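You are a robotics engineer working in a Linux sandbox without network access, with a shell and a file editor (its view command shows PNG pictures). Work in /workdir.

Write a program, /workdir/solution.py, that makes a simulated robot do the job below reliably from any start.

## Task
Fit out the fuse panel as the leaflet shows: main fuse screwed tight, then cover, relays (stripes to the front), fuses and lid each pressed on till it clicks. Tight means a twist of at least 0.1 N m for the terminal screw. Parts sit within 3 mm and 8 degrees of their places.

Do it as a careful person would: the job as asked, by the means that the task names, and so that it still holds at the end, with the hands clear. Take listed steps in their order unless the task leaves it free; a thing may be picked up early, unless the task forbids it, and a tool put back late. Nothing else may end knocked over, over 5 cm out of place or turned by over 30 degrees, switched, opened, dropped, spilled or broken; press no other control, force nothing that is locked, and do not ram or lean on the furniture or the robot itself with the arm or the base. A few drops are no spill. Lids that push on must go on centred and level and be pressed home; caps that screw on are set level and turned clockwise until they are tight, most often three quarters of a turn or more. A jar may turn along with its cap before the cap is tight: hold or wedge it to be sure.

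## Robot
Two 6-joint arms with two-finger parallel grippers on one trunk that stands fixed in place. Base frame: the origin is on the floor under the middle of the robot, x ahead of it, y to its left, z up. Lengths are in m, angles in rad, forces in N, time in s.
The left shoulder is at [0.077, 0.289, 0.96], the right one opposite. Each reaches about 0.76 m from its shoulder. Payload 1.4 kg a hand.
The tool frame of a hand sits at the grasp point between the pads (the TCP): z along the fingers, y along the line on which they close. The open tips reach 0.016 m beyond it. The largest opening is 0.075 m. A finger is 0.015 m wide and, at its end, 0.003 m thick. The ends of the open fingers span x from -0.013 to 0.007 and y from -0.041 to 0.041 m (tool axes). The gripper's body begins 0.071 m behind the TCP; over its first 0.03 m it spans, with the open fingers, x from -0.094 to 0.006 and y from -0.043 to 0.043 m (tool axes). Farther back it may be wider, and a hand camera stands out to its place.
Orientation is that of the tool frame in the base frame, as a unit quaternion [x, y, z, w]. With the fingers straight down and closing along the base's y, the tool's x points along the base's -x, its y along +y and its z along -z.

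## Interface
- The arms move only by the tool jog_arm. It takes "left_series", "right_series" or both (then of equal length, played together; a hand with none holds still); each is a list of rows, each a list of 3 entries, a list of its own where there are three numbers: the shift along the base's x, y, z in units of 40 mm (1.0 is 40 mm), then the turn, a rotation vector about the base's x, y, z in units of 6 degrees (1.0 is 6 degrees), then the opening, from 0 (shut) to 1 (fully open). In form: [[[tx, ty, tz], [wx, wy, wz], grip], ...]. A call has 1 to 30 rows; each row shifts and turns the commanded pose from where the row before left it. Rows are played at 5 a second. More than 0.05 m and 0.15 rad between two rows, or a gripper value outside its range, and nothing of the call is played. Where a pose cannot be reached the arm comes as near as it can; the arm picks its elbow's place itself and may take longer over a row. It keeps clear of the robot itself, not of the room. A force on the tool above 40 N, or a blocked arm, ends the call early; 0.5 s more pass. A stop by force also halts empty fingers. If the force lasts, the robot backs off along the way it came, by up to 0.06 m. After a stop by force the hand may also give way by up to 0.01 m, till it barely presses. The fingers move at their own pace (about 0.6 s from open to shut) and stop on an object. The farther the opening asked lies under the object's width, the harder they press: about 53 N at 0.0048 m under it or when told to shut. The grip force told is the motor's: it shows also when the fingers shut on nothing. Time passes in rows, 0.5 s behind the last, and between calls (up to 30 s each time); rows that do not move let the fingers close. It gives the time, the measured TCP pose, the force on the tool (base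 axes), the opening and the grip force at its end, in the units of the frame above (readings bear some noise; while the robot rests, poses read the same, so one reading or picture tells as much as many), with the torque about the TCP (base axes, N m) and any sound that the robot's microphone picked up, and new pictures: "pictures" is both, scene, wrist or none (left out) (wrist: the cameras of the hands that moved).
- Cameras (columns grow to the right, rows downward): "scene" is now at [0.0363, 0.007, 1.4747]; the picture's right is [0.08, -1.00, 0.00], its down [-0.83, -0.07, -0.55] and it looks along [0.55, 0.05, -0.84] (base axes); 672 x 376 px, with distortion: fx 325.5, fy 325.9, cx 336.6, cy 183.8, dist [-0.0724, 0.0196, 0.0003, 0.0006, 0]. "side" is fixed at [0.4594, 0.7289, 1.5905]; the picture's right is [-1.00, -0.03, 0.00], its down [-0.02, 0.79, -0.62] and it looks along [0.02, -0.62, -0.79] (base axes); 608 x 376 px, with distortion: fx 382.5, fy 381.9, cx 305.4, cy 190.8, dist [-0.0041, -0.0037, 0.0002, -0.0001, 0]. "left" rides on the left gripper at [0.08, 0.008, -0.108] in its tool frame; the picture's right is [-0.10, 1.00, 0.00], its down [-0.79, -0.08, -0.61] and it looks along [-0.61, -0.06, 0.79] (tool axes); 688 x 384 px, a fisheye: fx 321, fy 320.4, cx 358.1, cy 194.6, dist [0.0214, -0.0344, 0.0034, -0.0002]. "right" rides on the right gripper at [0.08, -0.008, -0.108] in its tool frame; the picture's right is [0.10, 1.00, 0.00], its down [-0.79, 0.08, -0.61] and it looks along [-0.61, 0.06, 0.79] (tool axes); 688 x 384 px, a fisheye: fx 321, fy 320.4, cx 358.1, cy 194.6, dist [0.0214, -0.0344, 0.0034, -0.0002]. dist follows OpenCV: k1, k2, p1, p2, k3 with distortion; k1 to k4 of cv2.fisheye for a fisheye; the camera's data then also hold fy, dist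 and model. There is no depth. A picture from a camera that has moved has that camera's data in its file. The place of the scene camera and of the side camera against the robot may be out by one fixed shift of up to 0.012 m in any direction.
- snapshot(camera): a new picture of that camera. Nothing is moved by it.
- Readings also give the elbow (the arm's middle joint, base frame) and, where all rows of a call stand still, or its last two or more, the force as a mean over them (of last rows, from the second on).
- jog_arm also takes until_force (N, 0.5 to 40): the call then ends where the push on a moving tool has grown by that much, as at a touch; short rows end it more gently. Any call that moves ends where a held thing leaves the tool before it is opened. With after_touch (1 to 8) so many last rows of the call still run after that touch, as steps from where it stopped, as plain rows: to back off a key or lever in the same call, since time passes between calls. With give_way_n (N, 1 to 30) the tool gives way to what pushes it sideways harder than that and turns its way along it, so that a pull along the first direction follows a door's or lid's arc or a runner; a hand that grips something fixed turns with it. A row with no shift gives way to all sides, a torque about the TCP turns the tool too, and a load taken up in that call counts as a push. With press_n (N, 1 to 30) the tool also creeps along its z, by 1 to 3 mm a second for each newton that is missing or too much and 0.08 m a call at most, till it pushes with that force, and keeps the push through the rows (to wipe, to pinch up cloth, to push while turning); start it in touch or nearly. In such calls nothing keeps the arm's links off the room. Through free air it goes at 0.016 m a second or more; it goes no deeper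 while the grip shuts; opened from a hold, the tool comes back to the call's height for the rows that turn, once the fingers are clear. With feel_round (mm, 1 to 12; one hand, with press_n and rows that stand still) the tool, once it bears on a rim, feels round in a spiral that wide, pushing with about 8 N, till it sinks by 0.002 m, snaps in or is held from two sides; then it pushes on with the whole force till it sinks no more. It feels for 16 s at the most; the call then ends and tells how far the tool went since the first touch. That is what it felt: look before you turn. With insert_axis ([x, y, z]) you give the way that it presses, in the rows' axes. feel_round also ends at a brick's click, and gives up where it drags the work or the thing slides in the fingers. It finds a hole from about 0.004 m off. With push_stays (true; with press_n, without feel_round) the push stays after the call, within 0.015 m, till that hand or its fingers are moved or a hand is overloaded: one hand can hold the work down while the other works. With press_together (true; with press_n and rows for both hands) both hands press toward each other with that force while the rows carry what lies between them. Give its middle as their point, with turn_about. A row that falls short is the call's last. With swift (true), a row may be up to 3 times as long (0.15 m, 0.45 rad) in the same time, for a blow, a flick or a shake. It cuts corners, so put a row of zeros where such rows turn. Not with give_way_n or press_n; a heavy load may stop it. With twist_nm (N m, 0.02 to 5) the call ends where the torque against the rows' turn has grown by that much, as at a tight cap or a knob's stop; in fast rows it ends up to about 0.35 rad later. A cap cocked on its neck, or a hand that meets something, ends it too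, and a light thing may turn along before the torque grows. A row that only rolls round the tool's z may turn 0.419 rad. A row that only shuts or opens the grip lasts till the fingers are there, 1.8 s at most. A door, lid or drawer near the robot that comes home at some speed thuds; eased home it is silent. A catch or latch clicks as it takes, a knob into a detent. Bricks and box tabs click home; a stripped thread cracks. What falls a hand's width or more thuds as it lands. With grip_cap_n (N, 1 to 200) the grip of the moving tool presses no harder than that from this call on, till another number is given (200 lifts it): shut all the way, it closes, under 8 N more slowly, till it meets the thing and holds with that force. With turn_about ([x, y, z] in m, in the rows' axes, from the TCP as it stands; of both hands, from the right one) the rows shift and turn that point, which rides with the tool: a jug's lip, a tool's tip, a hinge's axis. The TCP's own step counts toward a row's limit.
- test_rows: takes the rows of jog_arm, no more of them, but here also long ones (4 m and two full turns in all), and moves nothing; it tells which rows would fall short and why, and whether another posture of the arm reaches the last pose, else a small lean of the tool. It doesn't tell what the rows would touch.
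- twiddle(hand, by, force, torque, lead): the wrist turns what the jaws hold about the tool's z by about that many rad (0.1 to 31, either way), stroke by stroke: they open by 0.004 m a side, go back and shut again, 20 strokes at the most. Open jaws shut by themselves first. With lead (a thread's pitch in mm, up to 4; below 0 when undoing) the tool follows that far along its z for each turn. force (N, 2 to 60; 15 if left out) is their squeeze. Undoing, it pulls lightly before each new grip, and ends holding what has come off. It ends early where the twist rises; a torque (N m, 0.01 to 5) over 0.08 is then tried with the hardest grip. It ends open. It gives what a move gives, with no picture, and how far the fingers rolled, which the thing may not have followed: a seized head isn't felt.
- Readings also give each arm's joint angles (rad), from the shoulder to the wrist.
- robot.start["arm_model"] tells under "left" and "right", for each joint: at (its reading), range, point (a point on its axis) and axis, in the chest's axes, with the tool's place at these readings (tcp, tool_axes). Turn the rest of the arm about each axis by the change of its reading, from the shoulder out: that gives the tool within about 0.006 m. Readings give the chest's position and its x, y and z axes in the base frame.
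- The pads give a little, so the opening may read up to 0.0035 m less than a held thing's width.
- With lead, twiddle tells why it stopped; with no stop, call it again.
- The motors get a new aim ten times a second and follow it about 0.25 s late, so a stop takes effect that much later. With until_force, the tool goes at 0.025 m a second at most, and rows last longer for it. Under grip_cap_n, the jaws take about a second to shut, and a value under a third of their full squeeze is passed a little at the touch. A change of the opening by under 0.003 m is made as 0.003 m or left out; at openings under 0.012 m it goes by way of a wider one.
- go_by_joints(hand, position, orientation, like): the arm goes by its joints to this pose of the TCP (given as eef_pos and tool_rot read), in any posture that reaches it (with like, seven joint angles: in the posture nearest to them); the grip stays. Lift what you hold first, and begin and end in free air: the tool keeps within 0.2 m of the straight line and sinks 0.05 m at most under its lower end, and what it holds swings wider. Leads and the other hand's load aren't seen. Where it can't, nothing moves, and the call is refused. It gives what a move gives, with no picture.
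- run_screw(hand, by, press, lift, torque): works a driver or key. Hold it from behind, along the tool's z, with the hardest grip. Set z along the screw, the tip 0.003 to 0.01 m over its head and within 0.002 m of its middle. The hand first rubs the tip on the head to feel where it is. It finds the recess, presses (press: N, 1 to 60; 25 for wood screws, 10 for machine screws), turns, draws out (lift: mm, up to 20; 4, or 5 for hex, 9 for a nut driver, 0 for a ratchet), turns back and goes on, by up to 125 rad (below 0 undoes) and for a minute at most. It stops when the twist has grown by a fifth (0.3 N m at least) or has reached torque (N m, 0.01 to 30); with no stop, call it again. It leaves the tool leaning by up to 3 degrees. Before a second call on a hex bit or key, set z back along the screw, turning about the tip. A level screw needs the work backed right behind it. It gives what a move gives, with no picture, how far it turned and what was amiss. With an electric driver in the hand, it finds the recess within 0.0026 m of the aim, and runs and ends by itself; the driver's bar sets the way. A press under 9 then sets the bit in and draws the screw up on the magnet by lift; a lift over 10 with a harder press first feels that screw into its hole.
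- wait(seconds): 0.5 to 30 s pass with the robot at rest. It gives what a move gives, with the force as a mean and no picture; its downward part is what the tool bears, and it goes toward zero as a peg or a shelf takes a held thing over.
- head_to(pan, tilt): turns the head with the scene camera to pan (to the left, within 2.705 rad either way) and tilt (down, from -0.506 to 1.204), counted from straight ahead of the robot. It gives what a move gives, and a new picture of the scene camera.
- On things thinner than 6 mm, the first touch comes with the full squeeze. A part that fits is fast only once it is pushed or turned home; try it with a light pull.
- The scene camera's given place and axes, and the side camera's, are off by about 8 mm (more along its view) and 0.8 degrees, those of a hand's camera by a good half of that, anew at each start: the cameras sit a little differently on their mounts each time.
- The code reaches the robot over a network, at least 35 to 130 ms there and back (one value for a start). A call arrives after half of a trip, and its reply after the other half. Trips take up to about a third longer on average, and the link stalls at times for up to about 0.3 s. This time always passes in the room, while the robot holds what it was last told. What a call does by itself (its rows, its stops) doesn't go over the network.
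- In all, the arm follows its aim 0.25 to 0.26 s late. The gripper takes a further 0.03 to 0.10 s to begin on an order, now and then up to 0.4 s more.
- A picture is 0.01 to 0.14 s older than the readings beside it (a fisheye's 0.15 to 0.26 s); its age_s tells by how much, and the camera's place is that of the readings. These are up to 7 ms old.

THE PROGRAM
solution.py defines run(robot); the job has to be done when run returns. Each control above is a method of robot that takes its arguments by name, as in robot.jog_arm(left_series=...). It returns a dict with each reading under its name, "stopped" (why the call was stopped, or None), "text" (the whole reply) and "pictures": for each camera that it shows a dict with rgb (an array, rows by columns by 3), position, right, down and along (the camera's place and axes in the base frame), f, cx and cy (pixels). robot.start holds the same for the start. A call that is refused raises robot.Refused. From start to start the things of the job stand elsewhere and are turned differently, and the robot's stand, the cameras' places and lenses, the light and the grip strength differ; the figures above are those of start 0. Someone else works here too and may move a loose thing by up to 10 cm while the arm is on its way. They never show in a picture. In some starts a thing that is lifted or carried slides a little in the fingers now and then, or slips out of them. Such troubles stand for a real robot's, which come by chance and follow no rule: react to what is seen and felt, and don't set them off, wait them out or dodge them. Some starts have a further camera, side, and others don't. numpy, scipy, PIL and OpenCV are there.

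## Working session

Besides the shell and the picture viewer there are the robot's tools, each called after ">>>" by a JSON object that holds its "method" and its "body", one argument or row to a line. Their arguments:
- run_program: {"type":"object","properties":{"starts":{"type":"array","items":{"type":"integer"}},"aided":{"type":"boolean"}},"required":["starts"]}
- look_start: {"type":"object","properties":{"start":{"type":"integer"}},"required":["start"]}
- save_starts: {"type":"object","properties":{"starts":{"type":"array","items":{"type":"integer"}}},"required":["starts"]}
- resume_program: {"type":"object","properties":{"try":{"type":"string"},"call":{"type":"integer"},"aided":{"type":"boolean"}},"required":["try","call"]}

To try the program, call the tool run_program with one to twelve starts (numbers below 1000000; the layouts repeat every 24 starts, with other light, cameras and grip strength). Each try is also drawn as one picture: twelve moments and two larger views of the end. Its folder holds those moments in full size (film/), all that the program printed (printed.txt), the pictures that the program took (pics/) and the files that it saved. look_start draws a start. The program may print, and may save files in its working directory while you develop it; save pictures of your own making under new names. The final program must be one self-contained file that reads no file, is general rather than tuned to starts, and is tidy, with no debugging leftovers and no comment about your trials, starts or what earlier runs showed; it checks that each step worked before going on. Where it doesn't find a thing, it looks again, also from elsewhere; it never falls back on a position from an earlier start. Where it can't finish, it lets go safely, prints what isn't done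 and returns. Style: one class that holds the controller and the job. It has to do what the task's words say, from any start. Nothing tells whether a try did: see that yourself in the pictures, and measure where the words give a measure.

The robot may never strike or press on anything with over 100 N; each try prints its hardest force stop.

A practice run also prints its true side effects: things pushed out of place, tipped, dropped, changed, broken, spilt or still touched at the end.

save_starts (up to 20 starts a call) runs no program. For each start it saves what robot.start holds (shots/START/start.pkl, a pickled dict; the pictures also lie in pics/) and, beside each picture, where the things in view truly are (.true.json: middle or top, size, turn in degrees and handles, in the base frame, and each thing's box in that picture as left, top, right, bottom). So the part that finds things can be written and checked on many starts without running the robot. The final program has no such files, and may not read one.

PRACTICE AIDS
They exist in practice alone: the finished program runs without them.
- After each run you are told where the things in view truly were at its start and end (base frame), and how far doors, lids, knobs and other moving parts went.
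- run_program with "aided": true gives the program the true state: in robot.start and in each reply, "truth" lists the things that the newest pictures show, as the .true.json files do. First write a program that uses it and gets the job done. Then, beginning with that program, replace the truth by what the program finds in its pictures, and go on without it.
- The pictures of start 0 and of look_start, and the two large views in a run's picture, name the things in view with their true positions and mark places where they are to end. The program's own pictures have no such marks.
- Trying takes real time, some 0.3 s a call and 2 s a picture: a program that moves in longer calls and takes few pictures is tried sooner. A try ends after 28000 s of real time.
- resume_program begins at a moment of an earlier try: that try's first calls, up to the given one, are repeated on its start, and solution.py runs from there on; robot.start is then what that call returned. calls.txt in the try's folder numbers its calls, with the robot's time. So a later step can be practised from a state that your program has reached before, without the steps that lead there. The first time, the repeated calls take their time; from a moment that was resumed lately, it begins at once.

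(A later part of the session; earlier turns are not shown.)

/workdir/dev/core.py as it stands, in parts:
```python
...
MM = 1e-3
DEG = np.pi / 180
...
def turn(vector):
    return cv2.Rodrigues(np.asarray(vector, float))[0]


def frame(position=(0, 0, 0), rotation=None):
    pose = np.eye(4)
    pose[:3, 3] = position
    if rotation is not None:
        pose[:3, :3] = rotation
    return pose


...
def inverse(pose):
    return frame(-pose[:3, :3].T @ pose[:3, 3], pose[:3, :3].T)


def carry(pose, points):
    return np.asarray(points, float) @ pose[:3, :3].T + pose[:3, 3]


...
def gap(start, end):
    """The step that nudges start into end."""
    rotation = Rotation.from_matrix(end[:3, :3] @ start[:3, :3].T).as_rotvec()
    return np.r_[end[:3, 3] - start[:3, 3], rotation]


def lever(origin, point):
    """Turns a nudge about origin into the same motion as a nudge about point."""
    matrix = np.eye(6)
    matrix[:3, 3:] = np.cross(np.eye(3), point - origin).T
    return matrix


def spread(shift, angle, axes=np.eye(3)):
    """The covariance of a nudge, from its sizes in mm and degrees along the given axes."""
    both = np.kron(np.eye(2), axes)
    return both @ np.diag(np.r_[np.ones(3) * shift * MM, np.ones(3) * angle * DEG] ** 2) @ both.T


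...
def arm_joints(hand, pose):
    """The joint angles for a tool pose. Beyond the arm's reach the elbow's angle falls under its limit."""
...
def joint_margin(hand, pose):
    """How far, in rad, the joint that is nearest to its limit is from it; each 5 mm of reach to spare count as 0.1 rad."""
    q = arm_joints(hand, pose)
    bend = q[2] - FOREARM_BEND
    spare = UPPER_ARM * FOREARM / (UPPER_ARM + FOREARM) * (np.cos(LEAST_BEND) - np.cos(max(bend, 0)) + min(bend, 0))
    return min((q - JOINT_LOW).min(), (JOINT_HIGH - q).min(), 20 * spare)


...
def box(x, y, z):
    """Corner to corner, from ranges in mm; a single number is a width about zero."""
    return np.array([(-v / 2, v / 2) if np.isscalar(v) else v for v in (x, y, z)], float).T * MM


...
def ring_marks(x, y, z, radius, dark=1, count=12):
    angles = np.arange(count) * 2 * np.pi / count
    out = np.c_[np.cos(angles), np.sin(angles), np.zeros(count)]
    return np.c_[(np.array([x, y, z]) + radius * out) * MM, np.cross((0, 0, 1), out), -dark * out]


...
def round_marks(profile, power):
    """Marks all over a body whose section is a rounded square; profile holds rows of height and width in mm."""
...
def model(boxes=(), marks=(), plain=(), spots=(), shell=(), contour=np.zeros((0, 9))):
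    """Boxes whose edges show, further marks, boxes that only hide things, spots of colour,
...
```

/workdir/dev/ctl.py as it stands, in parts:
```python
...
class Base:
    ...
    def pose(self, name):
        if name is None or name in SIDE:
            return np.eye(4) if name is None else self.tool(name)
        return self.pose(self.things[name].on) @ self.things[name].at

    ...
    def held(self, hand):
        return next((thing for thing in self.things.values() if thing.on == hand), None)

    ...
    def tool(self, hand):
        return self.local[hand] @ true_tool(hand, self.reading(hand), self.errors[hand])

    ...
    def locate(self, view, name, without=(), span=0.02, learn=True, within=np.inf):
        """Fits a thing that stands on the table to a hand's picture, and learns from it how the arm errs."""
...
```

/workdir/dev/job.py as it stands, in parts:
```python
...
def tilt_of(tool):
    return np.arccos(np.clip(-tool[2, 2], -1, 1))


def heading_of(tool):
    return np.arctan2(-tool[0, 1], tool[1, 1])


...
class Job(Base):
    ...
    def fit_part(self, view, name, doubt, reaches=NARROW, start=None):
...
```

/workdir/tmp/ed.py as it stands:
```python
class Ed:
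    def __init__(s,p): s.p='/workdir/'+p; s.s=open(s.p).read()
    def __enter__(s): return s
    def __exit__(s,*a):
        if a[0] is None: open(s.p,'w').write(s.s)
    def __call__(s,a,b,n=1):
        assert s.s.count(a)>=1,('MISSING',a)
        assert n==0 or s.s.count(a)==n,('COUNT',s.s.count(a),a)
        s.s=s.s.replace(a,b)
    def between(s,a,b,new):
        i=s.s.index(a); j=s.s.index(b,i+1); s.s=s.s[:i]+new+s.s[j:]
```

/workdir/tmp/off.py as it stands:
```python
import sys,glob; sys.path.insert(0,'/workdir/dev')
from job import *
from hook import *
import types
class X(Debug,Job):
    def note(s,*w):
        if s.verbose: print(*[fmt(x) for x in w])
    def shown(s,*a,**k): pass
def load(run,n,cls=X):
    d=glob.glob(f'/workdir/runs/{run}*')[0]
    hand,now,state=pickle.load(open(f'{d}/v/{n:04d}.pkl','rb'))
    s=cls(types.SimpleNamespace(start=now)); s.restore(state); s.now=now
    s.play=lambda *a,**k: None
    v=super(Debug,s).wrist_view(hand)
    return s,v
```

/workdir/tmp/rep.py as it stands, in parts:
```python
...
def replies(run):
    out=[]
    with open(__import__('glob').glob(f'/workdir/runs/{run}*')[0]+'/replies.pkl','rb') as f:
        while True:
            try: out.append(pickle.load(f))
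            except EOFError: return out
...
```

View /workdir/tmp/a.png

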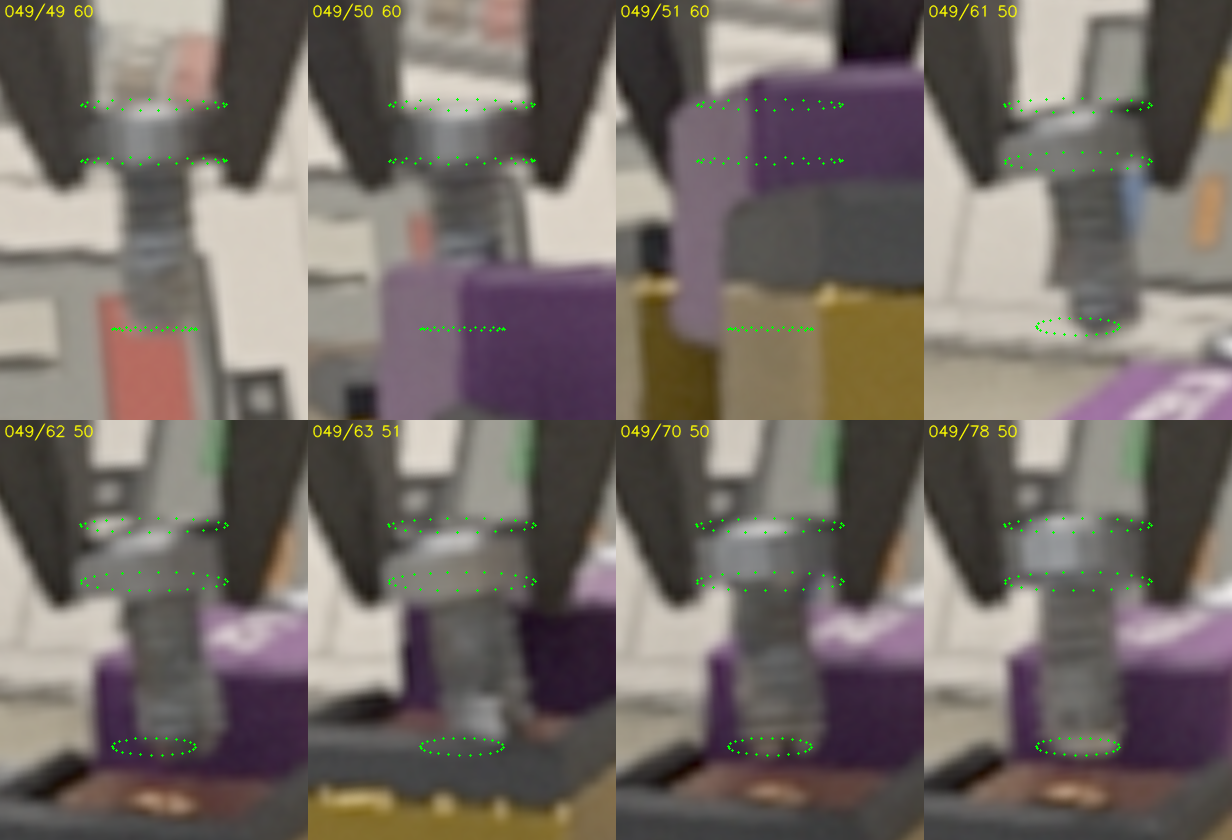

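```bash
cd /workdir; grep -E "^\[(10[0-9]|11[0-9]|12[0-7])\]" runs/049_start25/dbg.txt | grep -v shift | cut -c1-200; grep -E "^\[(19[89]|20[0-9]|25[0-4])\]" runs/049_start25/dbg.txt | grep -v -E "shift|locate|fit" | cut -c1-200
```

```text
[100] locate panel 0.73 360 [-1.70  0.78 -2.03] [-0.01  0.13  0.15]
[100] off seat [ 0.76 -0.14  5.19] [ 0.28 -0.71  0.06] F [0.20 0.30 4.80] 244.40
[100] peck [-0.25  0.00] [-2.10 -0.57] [ 0.76 -0.14  5.19] 
[101] locate panel 0.71 349 [-1.66  0.25 -1.76] [-0.01  0.14  0.15]
[101] off seat [ 0.71 -0.22  5.21] [ 0.16 -0.94  0.11] F [1.90 0.80 4.80] 247.20
[101] peck [-0.25  0.00] [-2.81 -0.47] [ 0.71 -0.22  5.21] 
[102] locate panel 0.70 351 [-1.99  1.31 -2.12] [0.02 0.12 0.16]
[102] off seat [ 0.45 -0.24  5.85] [ 0.32 -0.90 -0.06] F [3.80 0.30 3.10] 250.10
[102] peck [-0.25  0.00] [-3.48 -0.32] [ 0.45 -0.24  5.85] 
[104] locate panel 0.71 386 [-1.04  1.14  0.01] [-0.01  0.04  0.17]
[104] off seat [ 1.36 -0.09 11.25] [ 0.01 -0.15 -0.06] F [-1.40 -0.90  0.50] 252.10
[105] locate panel 0.71 358 [-1.72  1.14 -2.07] [-0.04  0.15  0.19]
[105] off seat [0.88 0.09 5.15] [ 0.14 -0.60  0.06] F [-1.70 -1.10  7.60] 254.40
[105] peck [-0.25  0.25] [0.00 0.00] [0.88 0.09 5.15] 
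[106] locate panel 0.70 358 [-1.35  0.48 -2.12] [-0.08  0.16  0.14]
[106] off seat [0.88 1.20 5.13] [ 0.17 -0.52  0.12] F [-1.40 -1.00  5.40] 257.10
[106] peck [-0.25  0.25] [-0.79  0.11] [0.88 1.20 5.13] 
[107] locate panel 0.71 359 [-1.47 -0.46 -2.20] [-0.02  0.20  0.06]
[107] off seat [0.33 1.22 6.14] [ 0.41 -0.51  0.08] F [2.20 0.40 2.50] 260.00
[107] peck [-0.25  0.25] [-1.59 -0.55] [0.33 1.22 6.14] 
[108] locate panel 0.74 375 [-1.07 -0.68 -2.22] [-0.07  0.19  0.05]
[108] off seat [0.49 0.93 5.85] [ 0.43 -0.60  0.19] F [1.50 0.20 3.90] 262.80
[108] peck [-0.25  0.25] [-2.00 -1.23] [0.49 0.93 5.85] 
[109] locate panel 0.74 381 [-1.40  0.10 -2.49] [-0.05  0.16  0.10]
[109] off seat [-0.48  0.39  6.78] [ 0.43 -0.73  0.15] F [-0.70  0.00  5.90] 265.60
[109] peck [-0.25  0.25] [-2.51 -1.71] [-0.48  0.39  6.78] 
[110] locate panel 0.72 347 [-1.46 -0.21 -2.12] [-0.10  0.19  0.04]
[110] off seat [0.82 0.07 5.28] [ 0.54 -0.85  0.10] F [2.60 0.50 3.00] 268.40
[110] peck [-0.50 -0.50] [-2.35 -1.81] [0.82 0.07 5.28] 
[111] TROUBLE starting screw 1 the screw 1 does not go into its place 
[112] travel room 31.46 lift 0
[114] survey stand [ 0.53 -0.38] -6.00 0.85
[114] survey fuse rack [0.50 0.33] -18.00 0.61
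[114] survey relay rack [ 0.49 -0.22] 36.00 0.75
[114] survey tray [ 0.76 -0.16] -16.95 0.82
[114] survey cover [ 0.69 -0.33] -24.00 0.72
[114] survey lid [0.70 0.31] 12.00 0.85
[114] travel room 21.21 lift 0.0150
[115] locate tray 0.64 233 [ 0.61 -2.09 -0.31] [ 0.01  0.01 -0.41]
[115] off seat [-2.61  3.18 26.71] [-0.04  0.03  0.80] F [ 1.00  0.20 -0.90] 284.00
[116] locate tray 0.63 222 [-0.49  0.16 -0.63] [-0.00  0.11  0.23]
[116] off seat [-0.03 -0.43 10.69] [-0.02 -0.06  0.06] F [-1.30 -0.10 -0.30] 285.70
[117] locate tray 0.63 219 [-2.31  0.35 -2.90] [-0.12  0.13 -0.10]
[117] off seat [3.98 0.73 4.93] [ 0.40 -0.39 -0.00] F [ 1.10 -0.90  5.90] 288.30
[117] peck [0.00 0.00] [0.00 0.00] [3.98 0.73 4.93] 
[118] locate tray 0.62 214 [-0.28  0.44 -2.65] [-0.08  0.13 -0.05]
[118] off seat [3.37 0.41 5.23] [ 0.50 -0.32 -0.01] F [0.10 0.20 6.60] 291.40
[118] peck [0.00 0.00] [-1.00 -0.51] [3.37 0.41 5.23] 
[119] locate tray 0.63 217 [ 0.62 -0.11 -3.02] [-0.10  0.12 -0.02]
[119] off seat [ 1.59 -0.26  5.79] [ 0.49 -0.21  0.01] F [-2.80 -0.80  7.50] 294.40
[119] peck [0.00 0.00] [-2.00 -0.80] [ 1.59 -0.26  5.79] 
[120] locate tray 0.61 209 [-0.33  0.67 -3.07] [-0.08  0.17  0.09]
[120] off seat [ 0.64 -1.01  5.34] [ 0.38 -0.29 -0.13] F [-1.20  0.50  8.10] 297.50
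[120] peck [0.00 0.00] [-3.00 -0.62] [ 0.64 -1.01  5.34] 
[121] locate tray 0.64 220 [ 0.78  0.85 -2.90] [-0.03  0.04  0.08]
[121] off seat [-0.09 -1.47  4.89] [ 0.16 -0.12 -0.25] F [ 0.20 -1.50  8.70] 301.00
[121] peck [0.00 0.00] [-3.45  0.08] [-0.09 -1.47  4.89] 
[122] locate tray 0.62 214 [-0.12 -0.35 -2.66] [-0.04  0.16 -0.01]
[122] off seat [-0.06 -1.51  3.96] [ 0.12 -0.37 -0.55] F [-0.30 -0.50  7.50] 304.00
[122] peck [0.00 0.00] [-3.38  1.08] [-0.06 -1.51  3.96] 
[123] off seat [2.99 0.33 3.02] [ 0.15 -0.55 -0.29] F [-0.90 -0.60  4.00] 306.40
[123] TROUBLE starting screw 1 the screw 1 sticks in the tray 
[124] travel room 20.86 lift 0.0300
[125] locate panel 0.73 418 [-0.20  0.14  0.39] [0.03 0.00 0.10]
[125] off seat [-0.45  0.87 24.71] [-0.05  0.38 -0.12] F [-0.50 -0.50 -0.20] 311.20
[126] locate panel 0.72 385 [ 0.35 -1.18 -0.00] [-0.02 -0.02 -0.03]
[126] off seat [-1.26  2.04 10.62] [ 0.44 -0.03  0.30] F [ 0.50 -0.50 -0.20] 312.90
[127] locate panel 0.69 335 [-0.20 -2.29 -2.36] [-0.15  0.15 -0.05]
[127] off seat [-4.45  1.86 -0.75] [0.20 1.05 0.46] F [-2.50 -0.60  4.80] 315.10
[127] peck [0.00 0.00] [0.00 0.00] [-4.45  1.86 -0.75] 
[198] off seat [ 5.02  1.58 24.67] [ 0.45 -2.81  0.33] F [-0.60  0.20 -0.40] 529.60
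[199] off seat [ 0.40 -0.82 12.48] [ 0.11 -0.35 -0.02] F [-2.00  0.50 -0.20] 531.70
[202] hover 0 [-1.29 -0.18 -0.91] tilt 52.47 []
[202] rise 7.60 -0.15 []
[203] off seat [ -7.63  -2.18 -10.95] [ -0.99   1.09 -27.81] F [-2.60 -1.50  3.70] 543.90
[203] turned 98.00 twist 0.0250 -10.95
[204] hover 1 [-0.72  0.17 -0.40] tilt 52.51 []
[204] rise 7.60 -0.11 []
[205] off seat [ -7.59  -1.98 -10.52] [ -0.83   0.82 -27.75] F [-0.80 -2.30  2.10] 549.80
[205] turned 98.00 twist 0.0128 -10.52
[206] hover 2 [-0.09  0.30 -0.01] tilt 52.79 []
[206] rise 7.40 -0.0633 []
[207] off seat [ -7.96  -0.80 -10.31] [ -0.52   1.09 -27.87] F [-1.70 -3.00  2.70] 555.80
[207] turned 98.00 twist -0.0202 -10.31
[208] hover 3 [ 0.19 -0.48  0.18] tilt 52.79 []
[208] rise 7.40 -0.12 []
[209] off seat [-8.00 -0.70 -9.86] [ -0.75   1.02 -27.60] F [-2.20 -2.10  3.20] 562.00
[209] turned 98.00 twist 0.0523 -9.86
[250] hover 24 [0.05 0.23 0.37] tilt 53.43 []
[250] rise 7.20 -0.11 []
[251] off seat [ -2.36   3.30 -10.96] [  0.53   0.42 -28.17] F [-0.10 -2.50 -0.20] 694.10
[251] turned 98.00 twist 0.0173 -10.96
[252] hover 25 [-1.01 -0.12 -0.87] tilt 53.00 []
[252] rise 7.20 -0.22 []
[253] off seat [ -1.91   3.10 -11.44] [  0.55   0.31 -28.00] F [-1.20 -2.30  0.80] 702.40
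[253] turned 98.00 twist 0.0254 -11.44
[254] hover 26 [0.25 0.36 0.44] tilt 50.14 []
[254] rise 7.20 -0.11 []
```

```bash
cd /workdir; grep -E "^\[([0-9]|[1-3][0-9]|4[0-3])\]" runs/049_start25/dbg.txt | cut -c1-260
```

```text
[0] ===== 0 finding the parts 0.00 cpu 0.57
[0] travel room 61.55 lift 0
[2] survey panel [0.61 0.01] 0.00 0.67
[2] survey leaflet [0.85 0.01] 2.00 0.95
[2] survey stand [ 0.53 -0.38] -6.00 0.86
[2] survey fuse rack [0.50 0.33] -18.00 0.62
[2] survey relay rack [ 0.49 -0.22] 36.00 0.75
[2] survey tray [ 0.76 -0.16] -18.00 0.60
[2] survey cover [ 0.69 -0.33] -24.00 0.72
[2] survey lid [0.70 0.31] 12.00 0.85
[3] mount right 0.94 [-0.53  0.76 -4.71  1.16 -6.44 -0.41]
[4] mount right 0.91 [-0.52  0.76 -4.74  1.17 -6.85 -0.40]
[5] mount left 0.95 [ 3.40  0.90 -7.18  4.50 -0.57  1.52]
[6] mount left 0.97 [ 3.41  0.91 -7.22  5.11 -0.77  1.89]
[6] ===== 1 laying the main fuse 11.40 cpu 3.81
[6] CHECKPOINT s1 call 6 t 11.40 real 26.93
[6] travel room 110.40 lift 0
[7] locate panel 0.88 295 [3.03 3.74 4.91] [ 0.81 -1.61  1.19]
[7]    shift 3.87
[7] travel room 72.43 lift 0
[8] locate panel 0.92 308 [ 1.42 -0.82 -0.49] [-0.16 -0.44 -0.05]
[8]    shift 0.99
[8] travel room 40.81 lift 0
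[9] locate panel 0.84 316 [-2.27  1.00  0.44] [ 0.16  0.12 -0.04]
[9]    shift 2.33
[9] travel room 41.57 lift 0
[10] locate panel 0.78 344 [-0.95 -1.19  1.10] [-0.05 -0.16 -0.01]
[10]    shift 1.94
[10] travel room 35.17 lift 0
[11] locate tray 0.82 241 [ 0.37  0.10 -2.42] [-0.02  0.18  1.03]
[11]    shift 3.24
[11] fit main fuse 0.84 138 [ 0.71  0.06 -0.13  0.06 -0.57 -0.77]
[11] fit main fuse 0.83 137 [ 0.71  0.06 -0.13  0.06 -0.57 -0.77]
[11] fit main fuse 0.45 72 [ 0.59 -1.07 -0.02 -0.03 -0.89  7.86]
[11] fit main fuse 0.84 138 [ 0.72  0.06 -0.13  0.06 -0.57 -0.76]
[11] pick main fuse right tilt 59.00 heading 27.23 margin 0.17
[11] travel room 21.83 lift 0
[12] locate tray 0.66 137 [-0.99 -1.22  0.31] [-0.03  0.11  0.42]
[12]    shift 1.53
[12] fit main fuse 0.67 112 [ 0.22  0.40 -0.05  0.02  0.80  0.28]
[12] fit main fuse 0.42 71 [ 6.07 -1.19  0.18 -0.07  1.55  3.03]
[12] fit main fuse 0.46 73 [ 4.01 -2.16  0.29 -0.04  2.43 10.29]
[12] fit main fuse 0.44 75 [ 4.64 -1.91  0.29 -0.09  0.91 -0.98]
[13] locate tray 0.67 180 [-1.68 -0.88  0.49] [-0.27  0.15 -0.20]
[13]    shift 1.77
[13] fit main fuse 0.66 104 [-0.79 -0.80 -0.56 -0.24  1.32  2.38]
[13] fit main fuse 0.55 84 [ 3.97 -0.80 -0.65 -0.24  1.54  3.22]
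[13] fit main fuse 0.57 87 [ 3.74 -0.82 -0.65 -0.25  1.55  3.38]
[13] fit main fuse 0.58 90 [ 3.82 -0.72 -0.65 -0.27  1.50  2.40]
[15] gently t 42.90 tip [ 151.14 -175.61   -3.81] F [1.13 0.18 0.63] M [ 0.01  0.01 -0.05] open 32.60 7.20
[16] shut t 44.20 tip [ 150.28 -174.64   -4.23] F [-0.14 -0.13  1.12] M [ 0.01 -0.03  0.03] open 31.90 49.00
[16] hold main fuse [0.79 0.35 0.16] [ 0.09 -0.07 -0.08]
[17] travel room 25.10 lift 0.0500
[18] locate panel 0.44 133 [-1.56  0.11  0.64] [ 0.29 -0.13  0.24]
[18]    shift 1.45
[19] locate panel 0.43 129 [-1.26  0.22  0.66] [ 0.30 -0.15  0.20]
[19]    shift 1.21
[20] locate panel 0.42 123 [-1.42  0.24  1.15] [ 0.47 -0.10  0.23]
[20]    shift 1.43
[20] TROUBLE laying the main fuse the panel does not show where it should 
[21] travel room 20.34 lift 0.0150
[22] locate panel 0.43 138 [-1.93  1.16  0.45] [ 0.14 -0.10  0.20]
[22]    shift 2.11
[23] locate panel 0.45 152 [-1.80  1.09  0.51] [ 0.12 -0.13  0.18]
[23]    shift 2.02
[23] fit main fuse 0.43 61 [-0.07  0.11 -0.21  0.00 -0.01 -0.00]
[23] fit main fuse 0.48 66 [ 1.54  2.13  0.01  1.59 -1.34 -0.02]
[23] fit main fuse 0.27 38 [-1.72 -1.38  2.92 -4.29  4.39 -0.03]
[23] fit main fuse 0.38 61 [-1.66 -0.84 -4.69 -0.76  0.74 -0.06]
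[23] fit main fuse 0.57 77 [ 2.38  2.80  0.04  1.70 -1.60 -0.01]
[23] fit main fuse 0.58 79 [ 2.42  2.82  0.05  1.75 -1.66 -0.01]
[23] fit main fuse 0.42 62 [-0.65 -0.06 -0.25 -1.30  1.23  0.01]
[23] fit main fuse 0.45 69 [-1.21 -0.54 -0.34  3.17 -3.16 -0.01]
[23] fit main fuse 0.26 41 [ -3.59  -2.78  -1.40 -13.82  14.01   0.03]
[23] fit main fuse 0.51 74 [-1.63 -1.01 -0.50  2.80 -2.89 -0.03]
[23] SLID [0.81 3.60 0.23] [ 2.33 -0.56 -0.01]
[24] off seat [ 1.94  0.34 -0.05] [ 0.35 -0.53 -0.06] F [-2.10 -1.20  3.10] 62.40
[26] travel room 33.39 lift 0.0300
[27] travel room 116.37 lift 0
[28] locate panel 0.64 377 [  3.89 -13.78   3.38] [-2.00 -1.31 -0.41]
[28]    shift 8.92
[28] travel room 72.10 lift 0
[29] locate panel 0.64 362 [-0.55 -0.22 -0.20] [-0.05 -0.20 -0.12]
[29]    shift 0.82
[29] travel room 50.89 lift 0
[30] locate panel 0.59 221 [-1.28 -1.28 -0.53] [-0.20  0.36  0.15]
[30]    shift 1.60
[30] travel room 40.76 lift 0
[31] locate panel 0.67 397 [-0.66  1.51  0.32] [ 0.04 -0.02  0.06]
[31]    shift 1.66
[31] travel room 56.85 lift 0
[32] locate panel 0.89 395 [-1.32 -1.83  0.02] [-0.13 -0.04 -0.23]
[32]    shift 1.96
[32] fit main fuse 0.87 160 [ 1.26 -2.94 -0.20  0.02 -0.25 -1.01]
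[32] fit main fuse 0.87 160 [ 1.26 -2.94 -0.20  0.02 -0.24 -1.01]
[32] fit main fuse 0.87 160 [ 1.26 -2.94 -0.19  0.02 -0.26 -0.96]
[32] fit main fuse 0.58 105 [ 1.50 -0.60 -0.14  0.06 -0.54 -6.70]
[32] pick main fuse right tilt 35.00 heading 28.99 margin 0.52
[32] travel room 87.58 lift 0
[33] travel room 24.49 lift 0
[34] locate panel 0.90 404 [-0.46  0.42 -0.65] [-0.01 -0.00  0.04]
[34]    shift 0.88
[34] fit main fuse 0.84 125 [ 1.04  0.95 -0.35  0.21 -0.21 -0.68]
[34] fit main fuse 0.83 123 [ 1.06  0.95 -0.36  0.21 -0.17 -0.69]
[34] fit main fuse 0.50 66 [ 0.22  2.58 -0.00  0.08  1.45  6.89]
[34] fit main fuse 0.43 64 [-0.09  1.51 -0.24  0.04  1.27 -3.59]
[35] locate panel 0.88 388 [-0.65  1.28 -0.40] [-0.07 -0.05  0.13]
[35]    shift 1.47
[35] fit main fuse 0.79 106 [ 0.32 -0.18  0.06 -0.04  0.70 -0.07]
[35] fit main fuse 0.79 107 [ 0.33 -0.18  0.06 -0.05  0.80 -0.06]
[35] fit main fuse 0.43 57 [ 0.64 -1.37 -0.03 -0.05 -0.26  8.55]
[35] fit main fuse 0.42 54 [ 0.59  0.52 -0.11 -0.00  0.03 -3.60]
[37] shut t 106.50 tip [  4.06 -48.09   9.52] F [-3.51 -1.45  0.42] M [-0.01 -0.03  0.01] open 18.00 50.30
[37] hold main fuse [-0.35 -0.75  0.02] [-0.01 -0.09  0.07]
[38] travel room 39.50 lift 0.0500
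[39] locate panel 0.91 382 [-0.23 -2.08 -1.76] [-0.06  0.03 -0.06]
[39]    shift 2.61
[39] fit main fuse 0.59 60 [ 0.03 -0.01  0.24 -0.00  0.00 -0.01]
[39] fit main fuse 0.75 74 [-0.10 -0.16  0.46 -0.01  0.96  0.08]
[39] SLID [-0.13 -0.15  0.23] [-0.01  0.96  0.08]
[39] off seat [-1.46  3.91 27.40] [-0.18  0.90  0.44] F [1.70 0.80 0.20] 110.00
[40] locate panel 0.86 319 [ 1.93 -2.24  0.24] [ 0.06 -0.07 -0.17]
[40]    shift 2.75
[40] fit main fuse 0.82 81 [ 0.03  0.01  0.02  0.00 -0.00  0.00]
[40] fit main fuse 0.70 70 [-0.04  0.05  1.99  0.01 -6.22 -0.04]
[40] off seat [-0.58  1.06  7.51] [-0.07 -0.10 -0.08] F [2.80 1.60 0.80] 111.90
[41] locate panel 0.82 304 [-0.27 -1.53 -1.66] [0.02 0.04 0.04]
[41]    shift 2.30
[41] off seat [ 1.40 -0.11  0.05] [ 0.17 -0.06 -0.09] F [-0.30  0.50  6.40] 114.20
[41] peck [0.00 0.00] [0.00 0.00] [ 1.40 -0.11  0.05] 
[42]    << jog_arm 115.80  right hand out of reach, approached as far as the arm can: row 1 (row 1: the arm can't take that pose from this posture; short by 0.0 m and 0.052 rad)
[43] locate panel 0.82 363 [ 0.56 -1.38  1.13] [ 0.05 -0.05 -0.03]
[43]    shift 1.79
[43] fit main fuse 0.66 75 [-1.26 -0.99  0.62 -0.49  1.09 -2.23]
[43] LAID [-1.26 -0.99  0.62] [-0.49  1.09 -2.23] 0.66
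[43] ===== 2 starting screw 0 117.20 cpu 29.15
[43] CHECKPOINT s2 call 43 t 117.20 real 265.63
[43] pick screw 0 right tilt 60.00 heading -1.77 margin 0.47
[43] travel room 30.57 lift 0.0300
```

```bash
cd /workdir; grep -E "peck" runs/049_start25/dbg.txt | cut -c1-100 | sed -n 3,60p; grep -h -E "peck" runs/04[0-7]*/dbg.txt runs/03*/dbg.txt | cut -c1-60 | awk '{print $3,$4,$5,$6}' | sort | uniq -c | sort -rn | head -20
```

```text
[63] peck [0.00 0.00] [0.00 0.00] [2.15 0.57 5.37] 
[64] peck [0.00 0.00] [-1.00 -0.40] [ 1.22 -0.22  5.74] 
[65] peck [0.00 0.00] [-1.85 -0.24] [ 0.71 -0.41  5.79] 
[66] peck [-0.25  0.00] [-2.35  0.04] [ 0.47 -0.52  5.73] 
[67] peck [-0.25  0.00] [-2.85  0.40] [ 0.21 -0.56  5.67] 
[68] peck [-0.25  0.25] [-3.17  0.79] [-0.11 -0.71  5.65] 
[71] peck [-0.25  0.25] [0.00 0.00] [0.07 0.82 5.53] 
[72] peck [-0.50  0.00] [-0.23 -0.40] [-0.47  0.25  5.43] 
[73] peck [0.75 0.50] [-0.25 -0.57] [0.79 0.41 5.32] 
[74] peck [-1.00 -0.50] [-0.28 -0.50] [-0.13 -0.33  5.37] 
[75] peck [-1.00 -0.50] [-0.89 -0.63] [-0.14 -1.02  5.37] 
[76] peck [-1.00 -0.50] [-1.49 -0.26] [-0.04 -1.58  5.36] 
[79] peck [-1.00 -0.50] [0.00 0.00] [-0.11 -1.09  5.38] 
[80] peck [-1.00 -0.50] [-0.62  0.41] [ 0.14 -0.69  5.30] 
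[81] peck [-1.00 -0.50] [-1.42  0.54] [ 0.33 -0.36  5.28] 
[82] peck [-1.00 -0.50] [-2.35  0.45] [ 0.22 -0.48  5.34] 
[83] peck [-1.00 -0.50] [-3.20  0.43] [ 0.13 -0.34  5.29] 
[84] peck [-1.00 -0.50] [-3.99  0.32] [-0.19 -0.26  6.28] 
[89] peck [0.00 0.00] [0.00 0.00] [0.92 1.21 5.16] 
[90] peck [0.00 0.00] [-0.65 -0.85] [0.69 0.10 5.19] 
[91] peck [-0.25  0.00] [-1.13 -0.92] [ 0.71 -0.21  5.17] 
[92] peck [-0.25  0.00] [-1.80 -0.77] [ 0.60 -0.42  5.28] 
[93] peck [-0.25  0.00] [-2.40 -0.47] [ 0.47 -1.09  5.34] 
[94] peck [-0.25  0.00] [-2.90  0.29] [ 0.51 -0.70  5.30] 
[97] peck [-0.25  0.00] [0.00 0.00] [0.84 0.53 5.08] 
[98] peck [-0.25  0.00] [-0.77 -0.37] [0.68 0.30 5.23] 
[99] peck [-0.25  0.00] [-1.42 -0.58] [ 0.73 -0.02  5.20] 
[100] peck [-0.25  0.00] [-2.10 -0.57] [ 0.76 -0.14  5.19] 
[101] peck [-0.25  0.00] [-2.81 -0.47] [ 0.71 -0.22  5.21] 
[102] peck [-0.25  0.00] [-3.48 -0.32] [ 0.45 -0.24  5.85] 
[105] peck [-0.25  0.25] [0.00 0.00] [0.88 0.09 5.15] 
[106] peck [-0.25  0.25] [-0.79  0.11] [0.88 1.20 5.13] 
[107] peck [-0.25  0.25] [-1.59 -0.55] [0.33 1.22 6.14] 
[108] peck [-0.25  0.25] [-2.00 -1.23] [0.49 0.93 5.85] 
[109] peck [-0.25  0.25] [-2.51 -1.71] [-0.48  0.39  6.78] 
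[110] peck [-0.50 -0.50] [-2.35 -1.81] [0.82 0.07 5.28] 
[117] peck [0.00 0.00] [0.00 0.00] [3.98 0.73 4.93] 
[118] peck [0.00 0.00] [-1.00 -0.51] [3.37 0.41 5.23] 
[119] peck [0.00 0.00] [-2.00 -0.80] [ 1.59 -0.26  5.79] 
[120] peck [0.00 0.00] [-3.00 -0.62] [ 0.64 -1.01  5.34] 
[121] peck [0.00 0.00] [-3.45  0.08] [-0.09 -1.47  4.89] 
[122] peck [0.00 0.00] [-3.38  1.08] [-0.06 -1.51  3.96] 
[127] peck [0.00 0.00] [0.00 0.00] [-4.45  1.86 -0.75] 
[261] peck [0.00 0.00] [0.00 0.00] [-0.33  0.61 26.78] 
[273] peck [0.00 0.00] [0.00 0.00] [ 1.22 -0.61  9.06] 
[288] peck [0.00 0.00] [0.00 0.00] [1.21 0.81 7.63] 
[302] peck [0.00 0.00] [0.00 0.00] [-0.65 -0.08  6.58] 
[316] peck [0.00 0.00] [0.00 0.00] [-1.76 -0.29  7.69] 
     62 [0.00 0.00] [0.00 0.00]
      1 [0.00 0.00] [0.04 0.73]
      1 [0.00 0.00] [-3.12 -1.55]
      1 [0.00 0.00] [-2.68 -0.50]
      1 [0.00 0.00] [-2.32 -1.47]
      1 [0.00 0.00] [-2.12 -1.40]
      1 [0.00 0.00] [-2.12 -0.56]
      1 [0.00 0.00] [-2.00 0.15]
      1 [0.00 0.00] [-1.71 -1.14]
      1 [0.00 0.00] [-1.68 0.44]
      1 [0.00 0.00] [-1.12 -1.04]
      1 [0.00 0.00] [-1.00 0.99]
      1 [0.00 0.00] [-1.00 0.50]
      1 [0.00 0.00] [-1.00 0.06]
      1 [0.00 0.00] [-1.00 -1.00]
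      1 [0.00 0.00] [-0.78 -0.05]
      1 [0.00 0.00] [-0.72 -0.38]
      1 [0.00 0.00] [-0.55 -0.22]
      1 [0.00 0.00] [-0.34 -0.69]
      1 [0.00 0.00] [-0.12 -0.88]
```

```bash
cd /workdir/tmp; python - <<'E'
from off import *
f=open('../runs/049_start25/replies.pkl','rb')
while True:
    try: n,k,kw,r=pickle.load(f)
    except EOFError: break
    if 39<=n<=44:
        R=frame(r['right_eef_pos'],Rotation.from_quat(r['right_tool_rot']).as_matrix())
        print(n,np.array(r['right_joint angles']),arm_joints('right',R),joint_margin('right',R),tilt_of(R)/DEG,heading_of(R)/DEG,R[:3,3])
        if n in(41,42): print(kw)
    if n>44: break
E
grep -h "out of reach" ../runs/0[34]*/dbg.txt | cut -c1-250 | head -20
```

```text
39 [0.40 0.92 0.00 1.15 0.44 1.79 0.31] [0.40 0.92 1.15 0.44 1.79 0.31] 0.729167065234944 37.92878719693491 1.489511784038055 [ 0.60 -0.09  0.84]
40 [0.40 0.93 0.00 1.21 0.35 1.80 0.31] [0.40 0.93 1.21 0.35 1.80 0.31] 0.7892372385517055 39.01698232894482 0.8458207470743844 [ 0.61 -0.10  0.82]
41 [0.39 0.95 0.00 1.22 0.33 1.79 0.31] [0.39 0.95 1.22 0.33 1.79 0.31] 0.798659930566328 38.91462751086314 1.0298359567455857 [ 0.61 -0.10  0.81]
{'right_series': [[[0.02647697744735389, -0.022076877530355365, -0.05525653016719145], [0.012804227924783081, 0.004135555271665892, 0.0010139327571646864], 0.0], [[-0.00014044906561094805, 0.0003100613175769512, -0.04957520054308662], [6.67565757894361e-05, -0.00012312304699246284, 1.914926166763067e-07], 0.0], [[-0.00013300406775940132, 0.00031316388180990806, -0.049571095059666725], [6.731351801517758e-05, -0.00012444241078085822, 1.9200834184515836e-07], 0.0], [[-0.13006002612460654, -0.03771630695469756, -0.14900129721638622], [-0.06640808522400451, 0.2321676492362968, 0.021438609442825666], 0.0], [[-0.09257736525830534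, -0.027033662056895613, -0.10185107151694876], [-0.04614296461988602, 0.16265754538165708, 0.014514605579998084], 0.0], [[-0.039676013682130855, -0.011585855167240977, -0.043650459221549476], [-0.019775556265665437, 0.06971037659213876, 0.006220545248570608], 0.0], [[0.0, 0.0, 0.0], [0.0, 0.0, 0.0], 0.0]], 'pictures': 'wrist'}
42 [0.39 0.95 0.00 1.22 0.33 1.79 0.31] [0.39 0.95 1.22 0.32 1.79 0.31] 0.7989994948929424 39.169054818535315 0.9240231676381848 [ 0.61 -0.10  0.81]
{'right_series': [[[0.0, 0.0, 0.0], [0.0, 0.0, 0.0], 0.3733333333333333]]}
43 [0.39 0.90 0.00 1.30 0.30 1.79 0.31] [0.39 0.90 1.30 0.30 1.79 0.31] 0.8816538496611155 38.813989511680404 0.997425481109539 [ 0.60 -0.10  0.81]
44 [ 0.13  1.20  0.00  0.98 -0.14  1.71  0.07] [ 0.13  1.20  0.97 -0.14  1.71  0.06] 0.5538303299820804 63.34684914390313 -1.1640804051730753 [ 0.75 -0.23  0.82]
[37]    << jog_arm 97.60  right hand out of reach, approached as far as the arm can: row 1 (row 1: the arm can't take that pose from this posture; short by 0.0 m and 0.052 rad)
[42]    << jog_arm 115.80  right hand out of reach, approached as far as the arm can: row 1 (row 1: the arm can't take that pose from this posture; short by 0.0 m and 0.052 rad)
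```

```bash
cd /workdir; cp -r dev tmp/dev_bak_1100; python - <<'E'
import sys; sys.path.insert(0,'tmp')
from ed import Ed
with Ed('dev/models.py') as e:
    e('''    board = box(91.5, (-82, 29), (2.3, 12))
    rests = [box(x, 28, (12, 20)) for x in ((16.4, 24), (-24, -16.4))]
    return model([board, box(80, (-72.4, -44.3), (12, 18)), *rests],''',
'''    board = box((-46.2, 42.8), (-81.2, 28), (2.9, 12.2))
    rests = [box(x, 27.3, (12.2, 19.2)) for x in ((15.9, 24.1), (-24.1, -15.9))]
    return model([board, box((-39.8, 40.7), (-71.8, -44), (12.2, 18.3)), *rests],''')
    e('''    return model(plain=[box(9, 9, (0, 4.5)), box(5, 5, (-11.5, 0))])''',
'''    head, shank = round_marks(((0.3, 10.7), (3.4, 10.7)), 2), round_marks(((-11, 5.2), (-0.4, 5.2)), 2)
    return model(marks=[ring_marks(0, 0, 0.1, 5.2, 0, 16), ring_marks(0, 0, -11.5, 2.5, 0, 8)], contour=np.vstack([*head, *shank])[:, :9],
                 plain=[box(7, 7, (0, 4.4)), box(3.4, 3.4, (-11.5, 0))], shell=[box(9, 9, (0, 4.5)), box(5, 5, (-11.5, 0))])''')
E
cat > tmp/scrfit.py <<'E'
from off import *
from scr import *
import re
def fit(s,v):
    hand=v.hand; thing=s.held(hand); tool=s.tool(hand); pose=s.pose(thing.name); axes=turn((0,0,heading_of(tool)))
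    head=frame(carry(pose,(0,0,0.002)),axes); over=lever(head[:3,3],pose[:3,3])
    doubt=over@spread(np.array([0.2,0.5,1.0]),np.array([6,0.2,0.2]),axes)@over.T
    s.verbose=False
    fits=[s.fit_part(v,thing.name,doubt,(4,3,2,2,2),head@frame((0,0,0),turn((r*DEG,0,0)))@inverse(head)@pose) for r in (0,7,-7,14,-14)]
    f=max(fits,key=merit); g=gap(np.eye(4),inverse(head)@f.pose@inverse(pose)@head)
    return f,g,fits
if __name__=='__main__':
  L=[]
  for f in sorted(glob.glob('../runs/0[34]*/dbg.txt')):
    run=f.split('/')[2]
    for p in sorted(glob.glob(f'../runs/{run}/v/*.pkl')):
        n=int(p[-8:-4])
        if n>135: continue
        hand,now,state=pickle.load(open(p,'rb'))
        if any(t['on']==hand and k.startswith('screw ') for k,t in state['things'].items()): L.append((run[:3],n))
  for run,n in L:
    if run=='049' and n>80 and n%4: continue
    s,v=load(run,n); s.verbose=False; s.locate(v,'panel',learn=False)
    f,g,fits=fit(s,v); print(run,n,f'tilt {tilt_of(s.tool(v.hand))/DEG:.0f} match {f.match:.2f} n {f.count}',g[:3]/MM,g[3]/DEG,[f'{x.match:.2f}' for x in fits])
E
cd tmp; python scrfit.py
```

```text
Traceback (most recent call last):
  File "/workdir/tmp/scrfit.py", line 19, in <module>
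    hand,now,state=pickle.load(open(p,'rb'))
    ^^^^^^^^^^^^^^
ValueError: too many values to unpack (expected 3)
```

```bash
cd /workdir/tmp; sed -i "s/        hand,now,state=pickle.load(open(p,'rb'))/        try: hand,now,state=pickle.load(open(p,'rb')); state['things']\n        except Exception: continue/" scrfit.py; python scrfit.py
```

```text
038 33 tilt 30 match 0.88 n 23 [ 0.02 -0.07  0.71] -1.5396853368033712 ['0.88', '0.88', '0.88', '0.88', '0.88']
038 34 tilt 30 match 0.72 n 18 [ 0.01 -0.20  0.54] 0.7386577107372815 ['0.62', '0.62', '0.72', '0.65', '0.68']
038 35 tilt 30 match 0.86 n 6 [-0.00 -0.34 -0.20] -0.8965745266941947 ['0.71', '0.71', '0.00', '0.86', '0.00']
038 45 tilt 20 match 0.63 n 17 [-0.01 -0.37 -0.38] -9.215981039286639 ['0.61', '0.61', '0.63', '0.56', '0.63']
038 46 tilt 20 match 0.57 n 16 [-0.02  0.06 -0.49] 3.4523033123419156 ['0.50', '0.57', '0.50', '0.46', '0.44']
038 47 tilt 20 match 0.56 n 15 [-0.01  0.02 -0.30] 1.1418319191757043 ['0.56', '0.56', '0.36', '0.56', '0.42']
038 48 tilt 20 match 0.67 n 8 [-0.02  0.01 -0.44] 0.27309081514212546 ['0.67', '0.67', '0.67', '0.67', '0.67']
044 44 tilt 50 match 0.72 n 18 [0.00 0.11 0.26] -1.1398990215788587 ['0.72', '0.68', '0.72', '0.68', '0.72']
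044 45 tilt 50 match 0.94 n 17 [0.01 0.12 1.11] -0.684817579343189 ['0.83', '0.94', '0.89', '0.89', '0.94']
044 46 tilt 50 match 0.00 n 0 [-0.00 -0.00  0.00] 6.154869128377577e-17 ['0.00', '0.00', '0.00', '0.00', '0.00']
044 56 tilt 45 match 0.85 n 22 [ 0.02 -0.14  1.35] -0.59616473529655 ['0.85', '0.85', '0.85', '0.46', '0.56']
044 57 tilt 45 match 0.77 n 20 [0.01 0.05 1.23] -3.071079192522792 ['0.73', '0.56', '0.73', '0.37', '0.77']
044 58 tilt 44 match 0.40 n 8 [-0.00  0.08 -0.10] 3.6755048854407266 ['0.40', '0.35', '0.40', '0.40', '0.40']
045 44 tilt 55 match 0.69 n 18 [0.00 0.07 0.46] -2.2987519730355785 ['0.65', '0.62', '0.69', '0.46', '0.69']
045 45 tilt 56 match 0.64 n 9 [0.00 0.01 0.78] -1.2693376276327022 ['0.57', '0.62', '0.64', '0.57', '0.64']
045 46 tilt 55 match 0.00 n 0 [ 0.00  0.00 -0.00] 4.836390463737662e-19 ['0.00', '0.00', '0.00', '0.00', '0.00']
045 56 tilt 45 match 0.81 n 21 [ 0.01 -0.12  0.73] -2.8506680818217913 ['0.81', '0.44', '0.81', '0.44', '0.81']
045 57 tilt 45 match 0.72 n 18 [ 0.01 -0.08  0.97] -0.7563861884976746 ['0.68', '0.72', '0.58', '0.30', '0.54']
045 58 tilt 45 match 0.80 n 12 [0.00 0.19 0.61] 1.3250263993839841 ['0.80', '0.67', '0.67', '0.73', '0.67']
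046 44 tilt 55 match 0.88 n 23 [ 0.00 -0.10  0.52] -1.5362257899929561 ['0.77', '0.88', '0.77', '0.41', '0.88']
046 45 tilt 55 match 0.75 n 9 [ 0.00 -0.10  0.24] -2.12749164516821 ['0.62', '0.62', '0.62', '0.75', '0.75']
046 46 tilt 55 match 1.00 n 6 [ 0.00 -0.06  0.63] -0.024188078333096944 ['0.67', '0.67', '0.00', '0.00', '1.00']
046 56 tilt 45 match 0.92 n 24 [0.00 0.01 0.02] -1.834995030856927 ['0.88', '0.92', '0.88', '0.58', '0.88']
046 57 tilt 45 match 0.73 n 19 [0.00 0.04 0.07] 0.8912390750809664 ['0.54', '0.69', '0.62', '0.73', '0.65']
046 58 tilt 45 match 0.93 n 13 [-0.00  0.25  0.09] 2.3801630447620803 ['0.93', '0.93', '0.50', '0.93', '0.50']
047 44 tilt 55 match 0.85 n 22 [ 0.00 -0.01  0.76] -0.8209527872865643 ['0.81', '0.81', '0.81', '0.42', '0.85']
047 45 tilt 55 match 0.71 n 10 [-0.00  0.05  0.53] -0.8870867527458333 ['0.71', '0.71', '0.71', '0.71', '0.71']
047 46 tilt 55 match 0.00 n 0 [-0.00  0.00  0.00] -7.643012278700739e-18 ['0.00', '0.00', '0.00', '0.00', '0.00']
047 56 tilt 45 match 0.67 n 18 [-0.00  0.02 -0.26] 1.8998154502153337 ['0.67', '0.67', '0.63', '0.59', '0.35']
047 57 tilt 45 match 0.62 n 16 [0.00 0.12 0.28] -1.202148280091387 ['0.52', '0.56', '0.58', '0.56', '0.62']
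047 58 tilt 45 match 0.82 n 9 [ 0.01 -0.26  0.21] -4.2959702206526496 ['0.55', '0.55', '0.55', '0.55', '0.82']
049 49 tilt 60 match 0.82 n 23 [ 0.00  0.02 -0.02] -2.436025985321045 ['0.79', '0.79', '0.79', '0.82', '0.79']
049 50 tilt 60 match 0.71 n 12 [ 0.00 -0.11  0.26] -1.1942462245910233 ['0.71', '0.71', '0.71', '0.61', '0.65']
049 51 tilt 60 match 0.00 n 0 [ 0.00 -0.00  0.00] -4.934964180807087e-18 ['0.00', '0.00', '0.00', '0.00', '0.00']
049 61 tilt 50 match 0.77 n 20 [ 0.00 -0.18  0.16] -7.0517745597247155 ['0.77', '0.46', '0.77', '0.58', '0.77']
049 62 tilt 50 match 0.77 n 20 [ 0.00 -0.28 -0.00] -4.751372420984442 ['0.69', '0.37', '0.77', '0.44', '0.77']
049 63 tilt 51 match 0.48 n 12 [ 0.00 -0.35 -0.03] -10.435417631518995 ['0.48', '0.33', '0.50', '0.37', '0.48']
049 64 tilt 51 match 0.54 n 14 [-0.00 -0.10 -0.09] -3.5174233217348325 ['0.54', '0.46', '0.41', '0.52', '0.52']
049 65 tilt 51 match 0.62 n 16 [ 0.01 -0.10  0.54] -2.225481710553504 ['0.58', '0.54', '0.62', '0.56', '0.52']
049 66 tilt 51 match 0.50 n 14 [-0.01  0.54 -0.04] 10.714928500704394 ['0.42', '0.46', '0.50', '0.50', '0.50']
049 67 tilt 51 match 0.58 n 15 [ 0.00 -0.26  0.30] -5.3909570648455 ['0.58', '0.46', '0.58', '0.29', '0.58']
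049 68 tilt 51 match 0.54 n 14 [ 0.01 -0.06  0.88] -0.001997784671287692 ['0.57', '0.54', '0.57', '0.43', '0.57']
049 70 tilt 50 match 0.50 n 13 [-0.00 -0.02  0.01] -1.112310207240565 ['0.42', '0.48', '0.38', '0.48', '0.50']
049 71 tilt 50 match 0.63 n 17 [0.00 0.31 1.02] 3.681012176290911 ['0.63', '0.55', '0.50', '0.50', '0.62']
049 72 tilt 50 match 0.65 n 17 [ 0.00 -0.09  0.41] -3.9980167300275586 ['0.62', '0.55', '0.58', '0.56', '0.65']
049 73 tilt 50 match 0.62 n 13 [-0.00 -0.14 -0.56] -2.5922180123264336 ['0.62', '0.43', '0.57', '0.35', '0.57']
049 74 tilt 50 match 0.59 n 13 [-0.00 -0.19 -0.54] -2.9096959966511076 ['0.50', '0.48', '0.57', '0.48', '0.59']
049 75 tilt 50 match 0.57 n 12 [-0.00 -0.17 -0.57] -2.3450058554415345 ['0.57', '0.52', '0.57', '0.26', '0.57']
049 76 tilt 51 match 0.57 n 12 [-0.00 -0.17 -0.45] -2.8036586156793915 ['0.52', '0.48', '0.57', '0.35', '0.57']
049 78 tilt 50 match 0.63 n 17 [-0.00  0.03  0.04] 0.4634947622202698 ['0.62', '0.63', '0.62', '0.59', '0.62']
049 79 tilt 50 match 0.68 n 15 [-0.00 -0.11 -0.27] -3.07199903830908 ['0.68', '0.68', '0.68', '0.38', '0.67']
049 80 tilt 50 match 0.62 n 13 [-0.00 -0.12 -0.31] -2.3493186246478133 ['0.62', '0.26', '0.62', '0.37', '0.59']
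049 84 tilt 51 match 0.46 n 13 [-0.00 -0.08 -0.54] -1.5946774145174656 ['0.46', '0.41', '0.46', '0.41', '0.46']
049 88 tilt 50 match 0.73 n 19 [-0.00  0.12 -0.12] -2.905880754451519 ['0.73', '0.59', '0.73', '0.59', '0.73']
049 92 tilt 51 match 0.52 n 11 [-0.01  0.31 -0.41] 2.5518064996094942 ['0.40', '0.52', '0.40', '0.45', '0.36']
049 96 tilt 50 match 0.62 n 16 [0.00 0.04 0.20] -0.01251550195384572 ['0.62', '0.62', '0.62', '0.62', '0.33']
049 100 tilt 51 match 0.48 n 11 [-0.00  0.22  0.03] 7.8568743995552275 ['0.45', '0.50', '0.45', '0.48', '0.39']
049 104 tilt 50 match 0.81 n 21 [-0.00  0.01  0.25] 1.3738779619457435 ['0.77', '0.77', '0.81', '0.48', '0.22']
049 108 tilt 51 match 0.52 n 14 [-0.00 -0.10  0.01] 0.24252191295900904 ['0.52', '0.52', '0.52', '0.52', '0.50']
049 116 tilt 50 match 0.81 n 21 [-0.00  0.04  0.16] 0.5904225453631327 ['0.77', '0.81', '0.77', '0.81', '0.81']
049 120 tilt 50 match 0.53 n 9 [-0.00  0.29  0.17] 3.034439330306631 ['0.37', '0.37', '0.37', '0.53', '0.37']
```

```bash
cd /workdir; python - <<'E'
import sys; sys.path.insert(0,'tmp')
from ed import Ed
with Ed('dev/models.py') as e:
    e.between("    head, shank = round_marks(((0.3, 10.7)","\n\n\ndef cover_model","    return model(plain=[box(9, 9, (0, 4.5)), box(5, 5, (-11.5, 0))])")
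E
sed -n 56,68p dev/models.py; cat tmp/ed.py
```

```text
def screw_model():
    return model(plain=[box(9, 9, (0, 4.5)), box(5, 5, (-11.5, 0))])


def cover_model():
    body = box(81, 28.8, (0, 29.3))
    return model([body], spots=painted("red", body, (6, 3, 2)))


def lid_model():
    handle = box(12.3, 69.4, (46.3, 63.9))
    spots = painted("slate", box(12.3, 69.4, (60, 60)), (2, 6, 1), 2) + painted("tint", box(0, 110, (60, 60)), (1, 2, 1))
class Ed:
    def __init__(s,p): s.p='/workdir/'+p; s.s=open(s.p).read()
    def __enter__(s): return s
    def __exit__(s,*a):
        if a[0] is None: open(s.p,'w').write(s.s)
    def __call__(s,a,b,n=1):
        assert s.s.count(a)>=1,('MISSING',a)
        assert n==0 or s.s.count(a)==n,('COUNT',s.s.count(a),a)
        s.s=s.s.replace(a,b)
    def between(s,a,b,new):
        i=s.s.index(a); j=s.s.index(b,i+1); s.s=s.s[:i]+new+s.s[j:]
```

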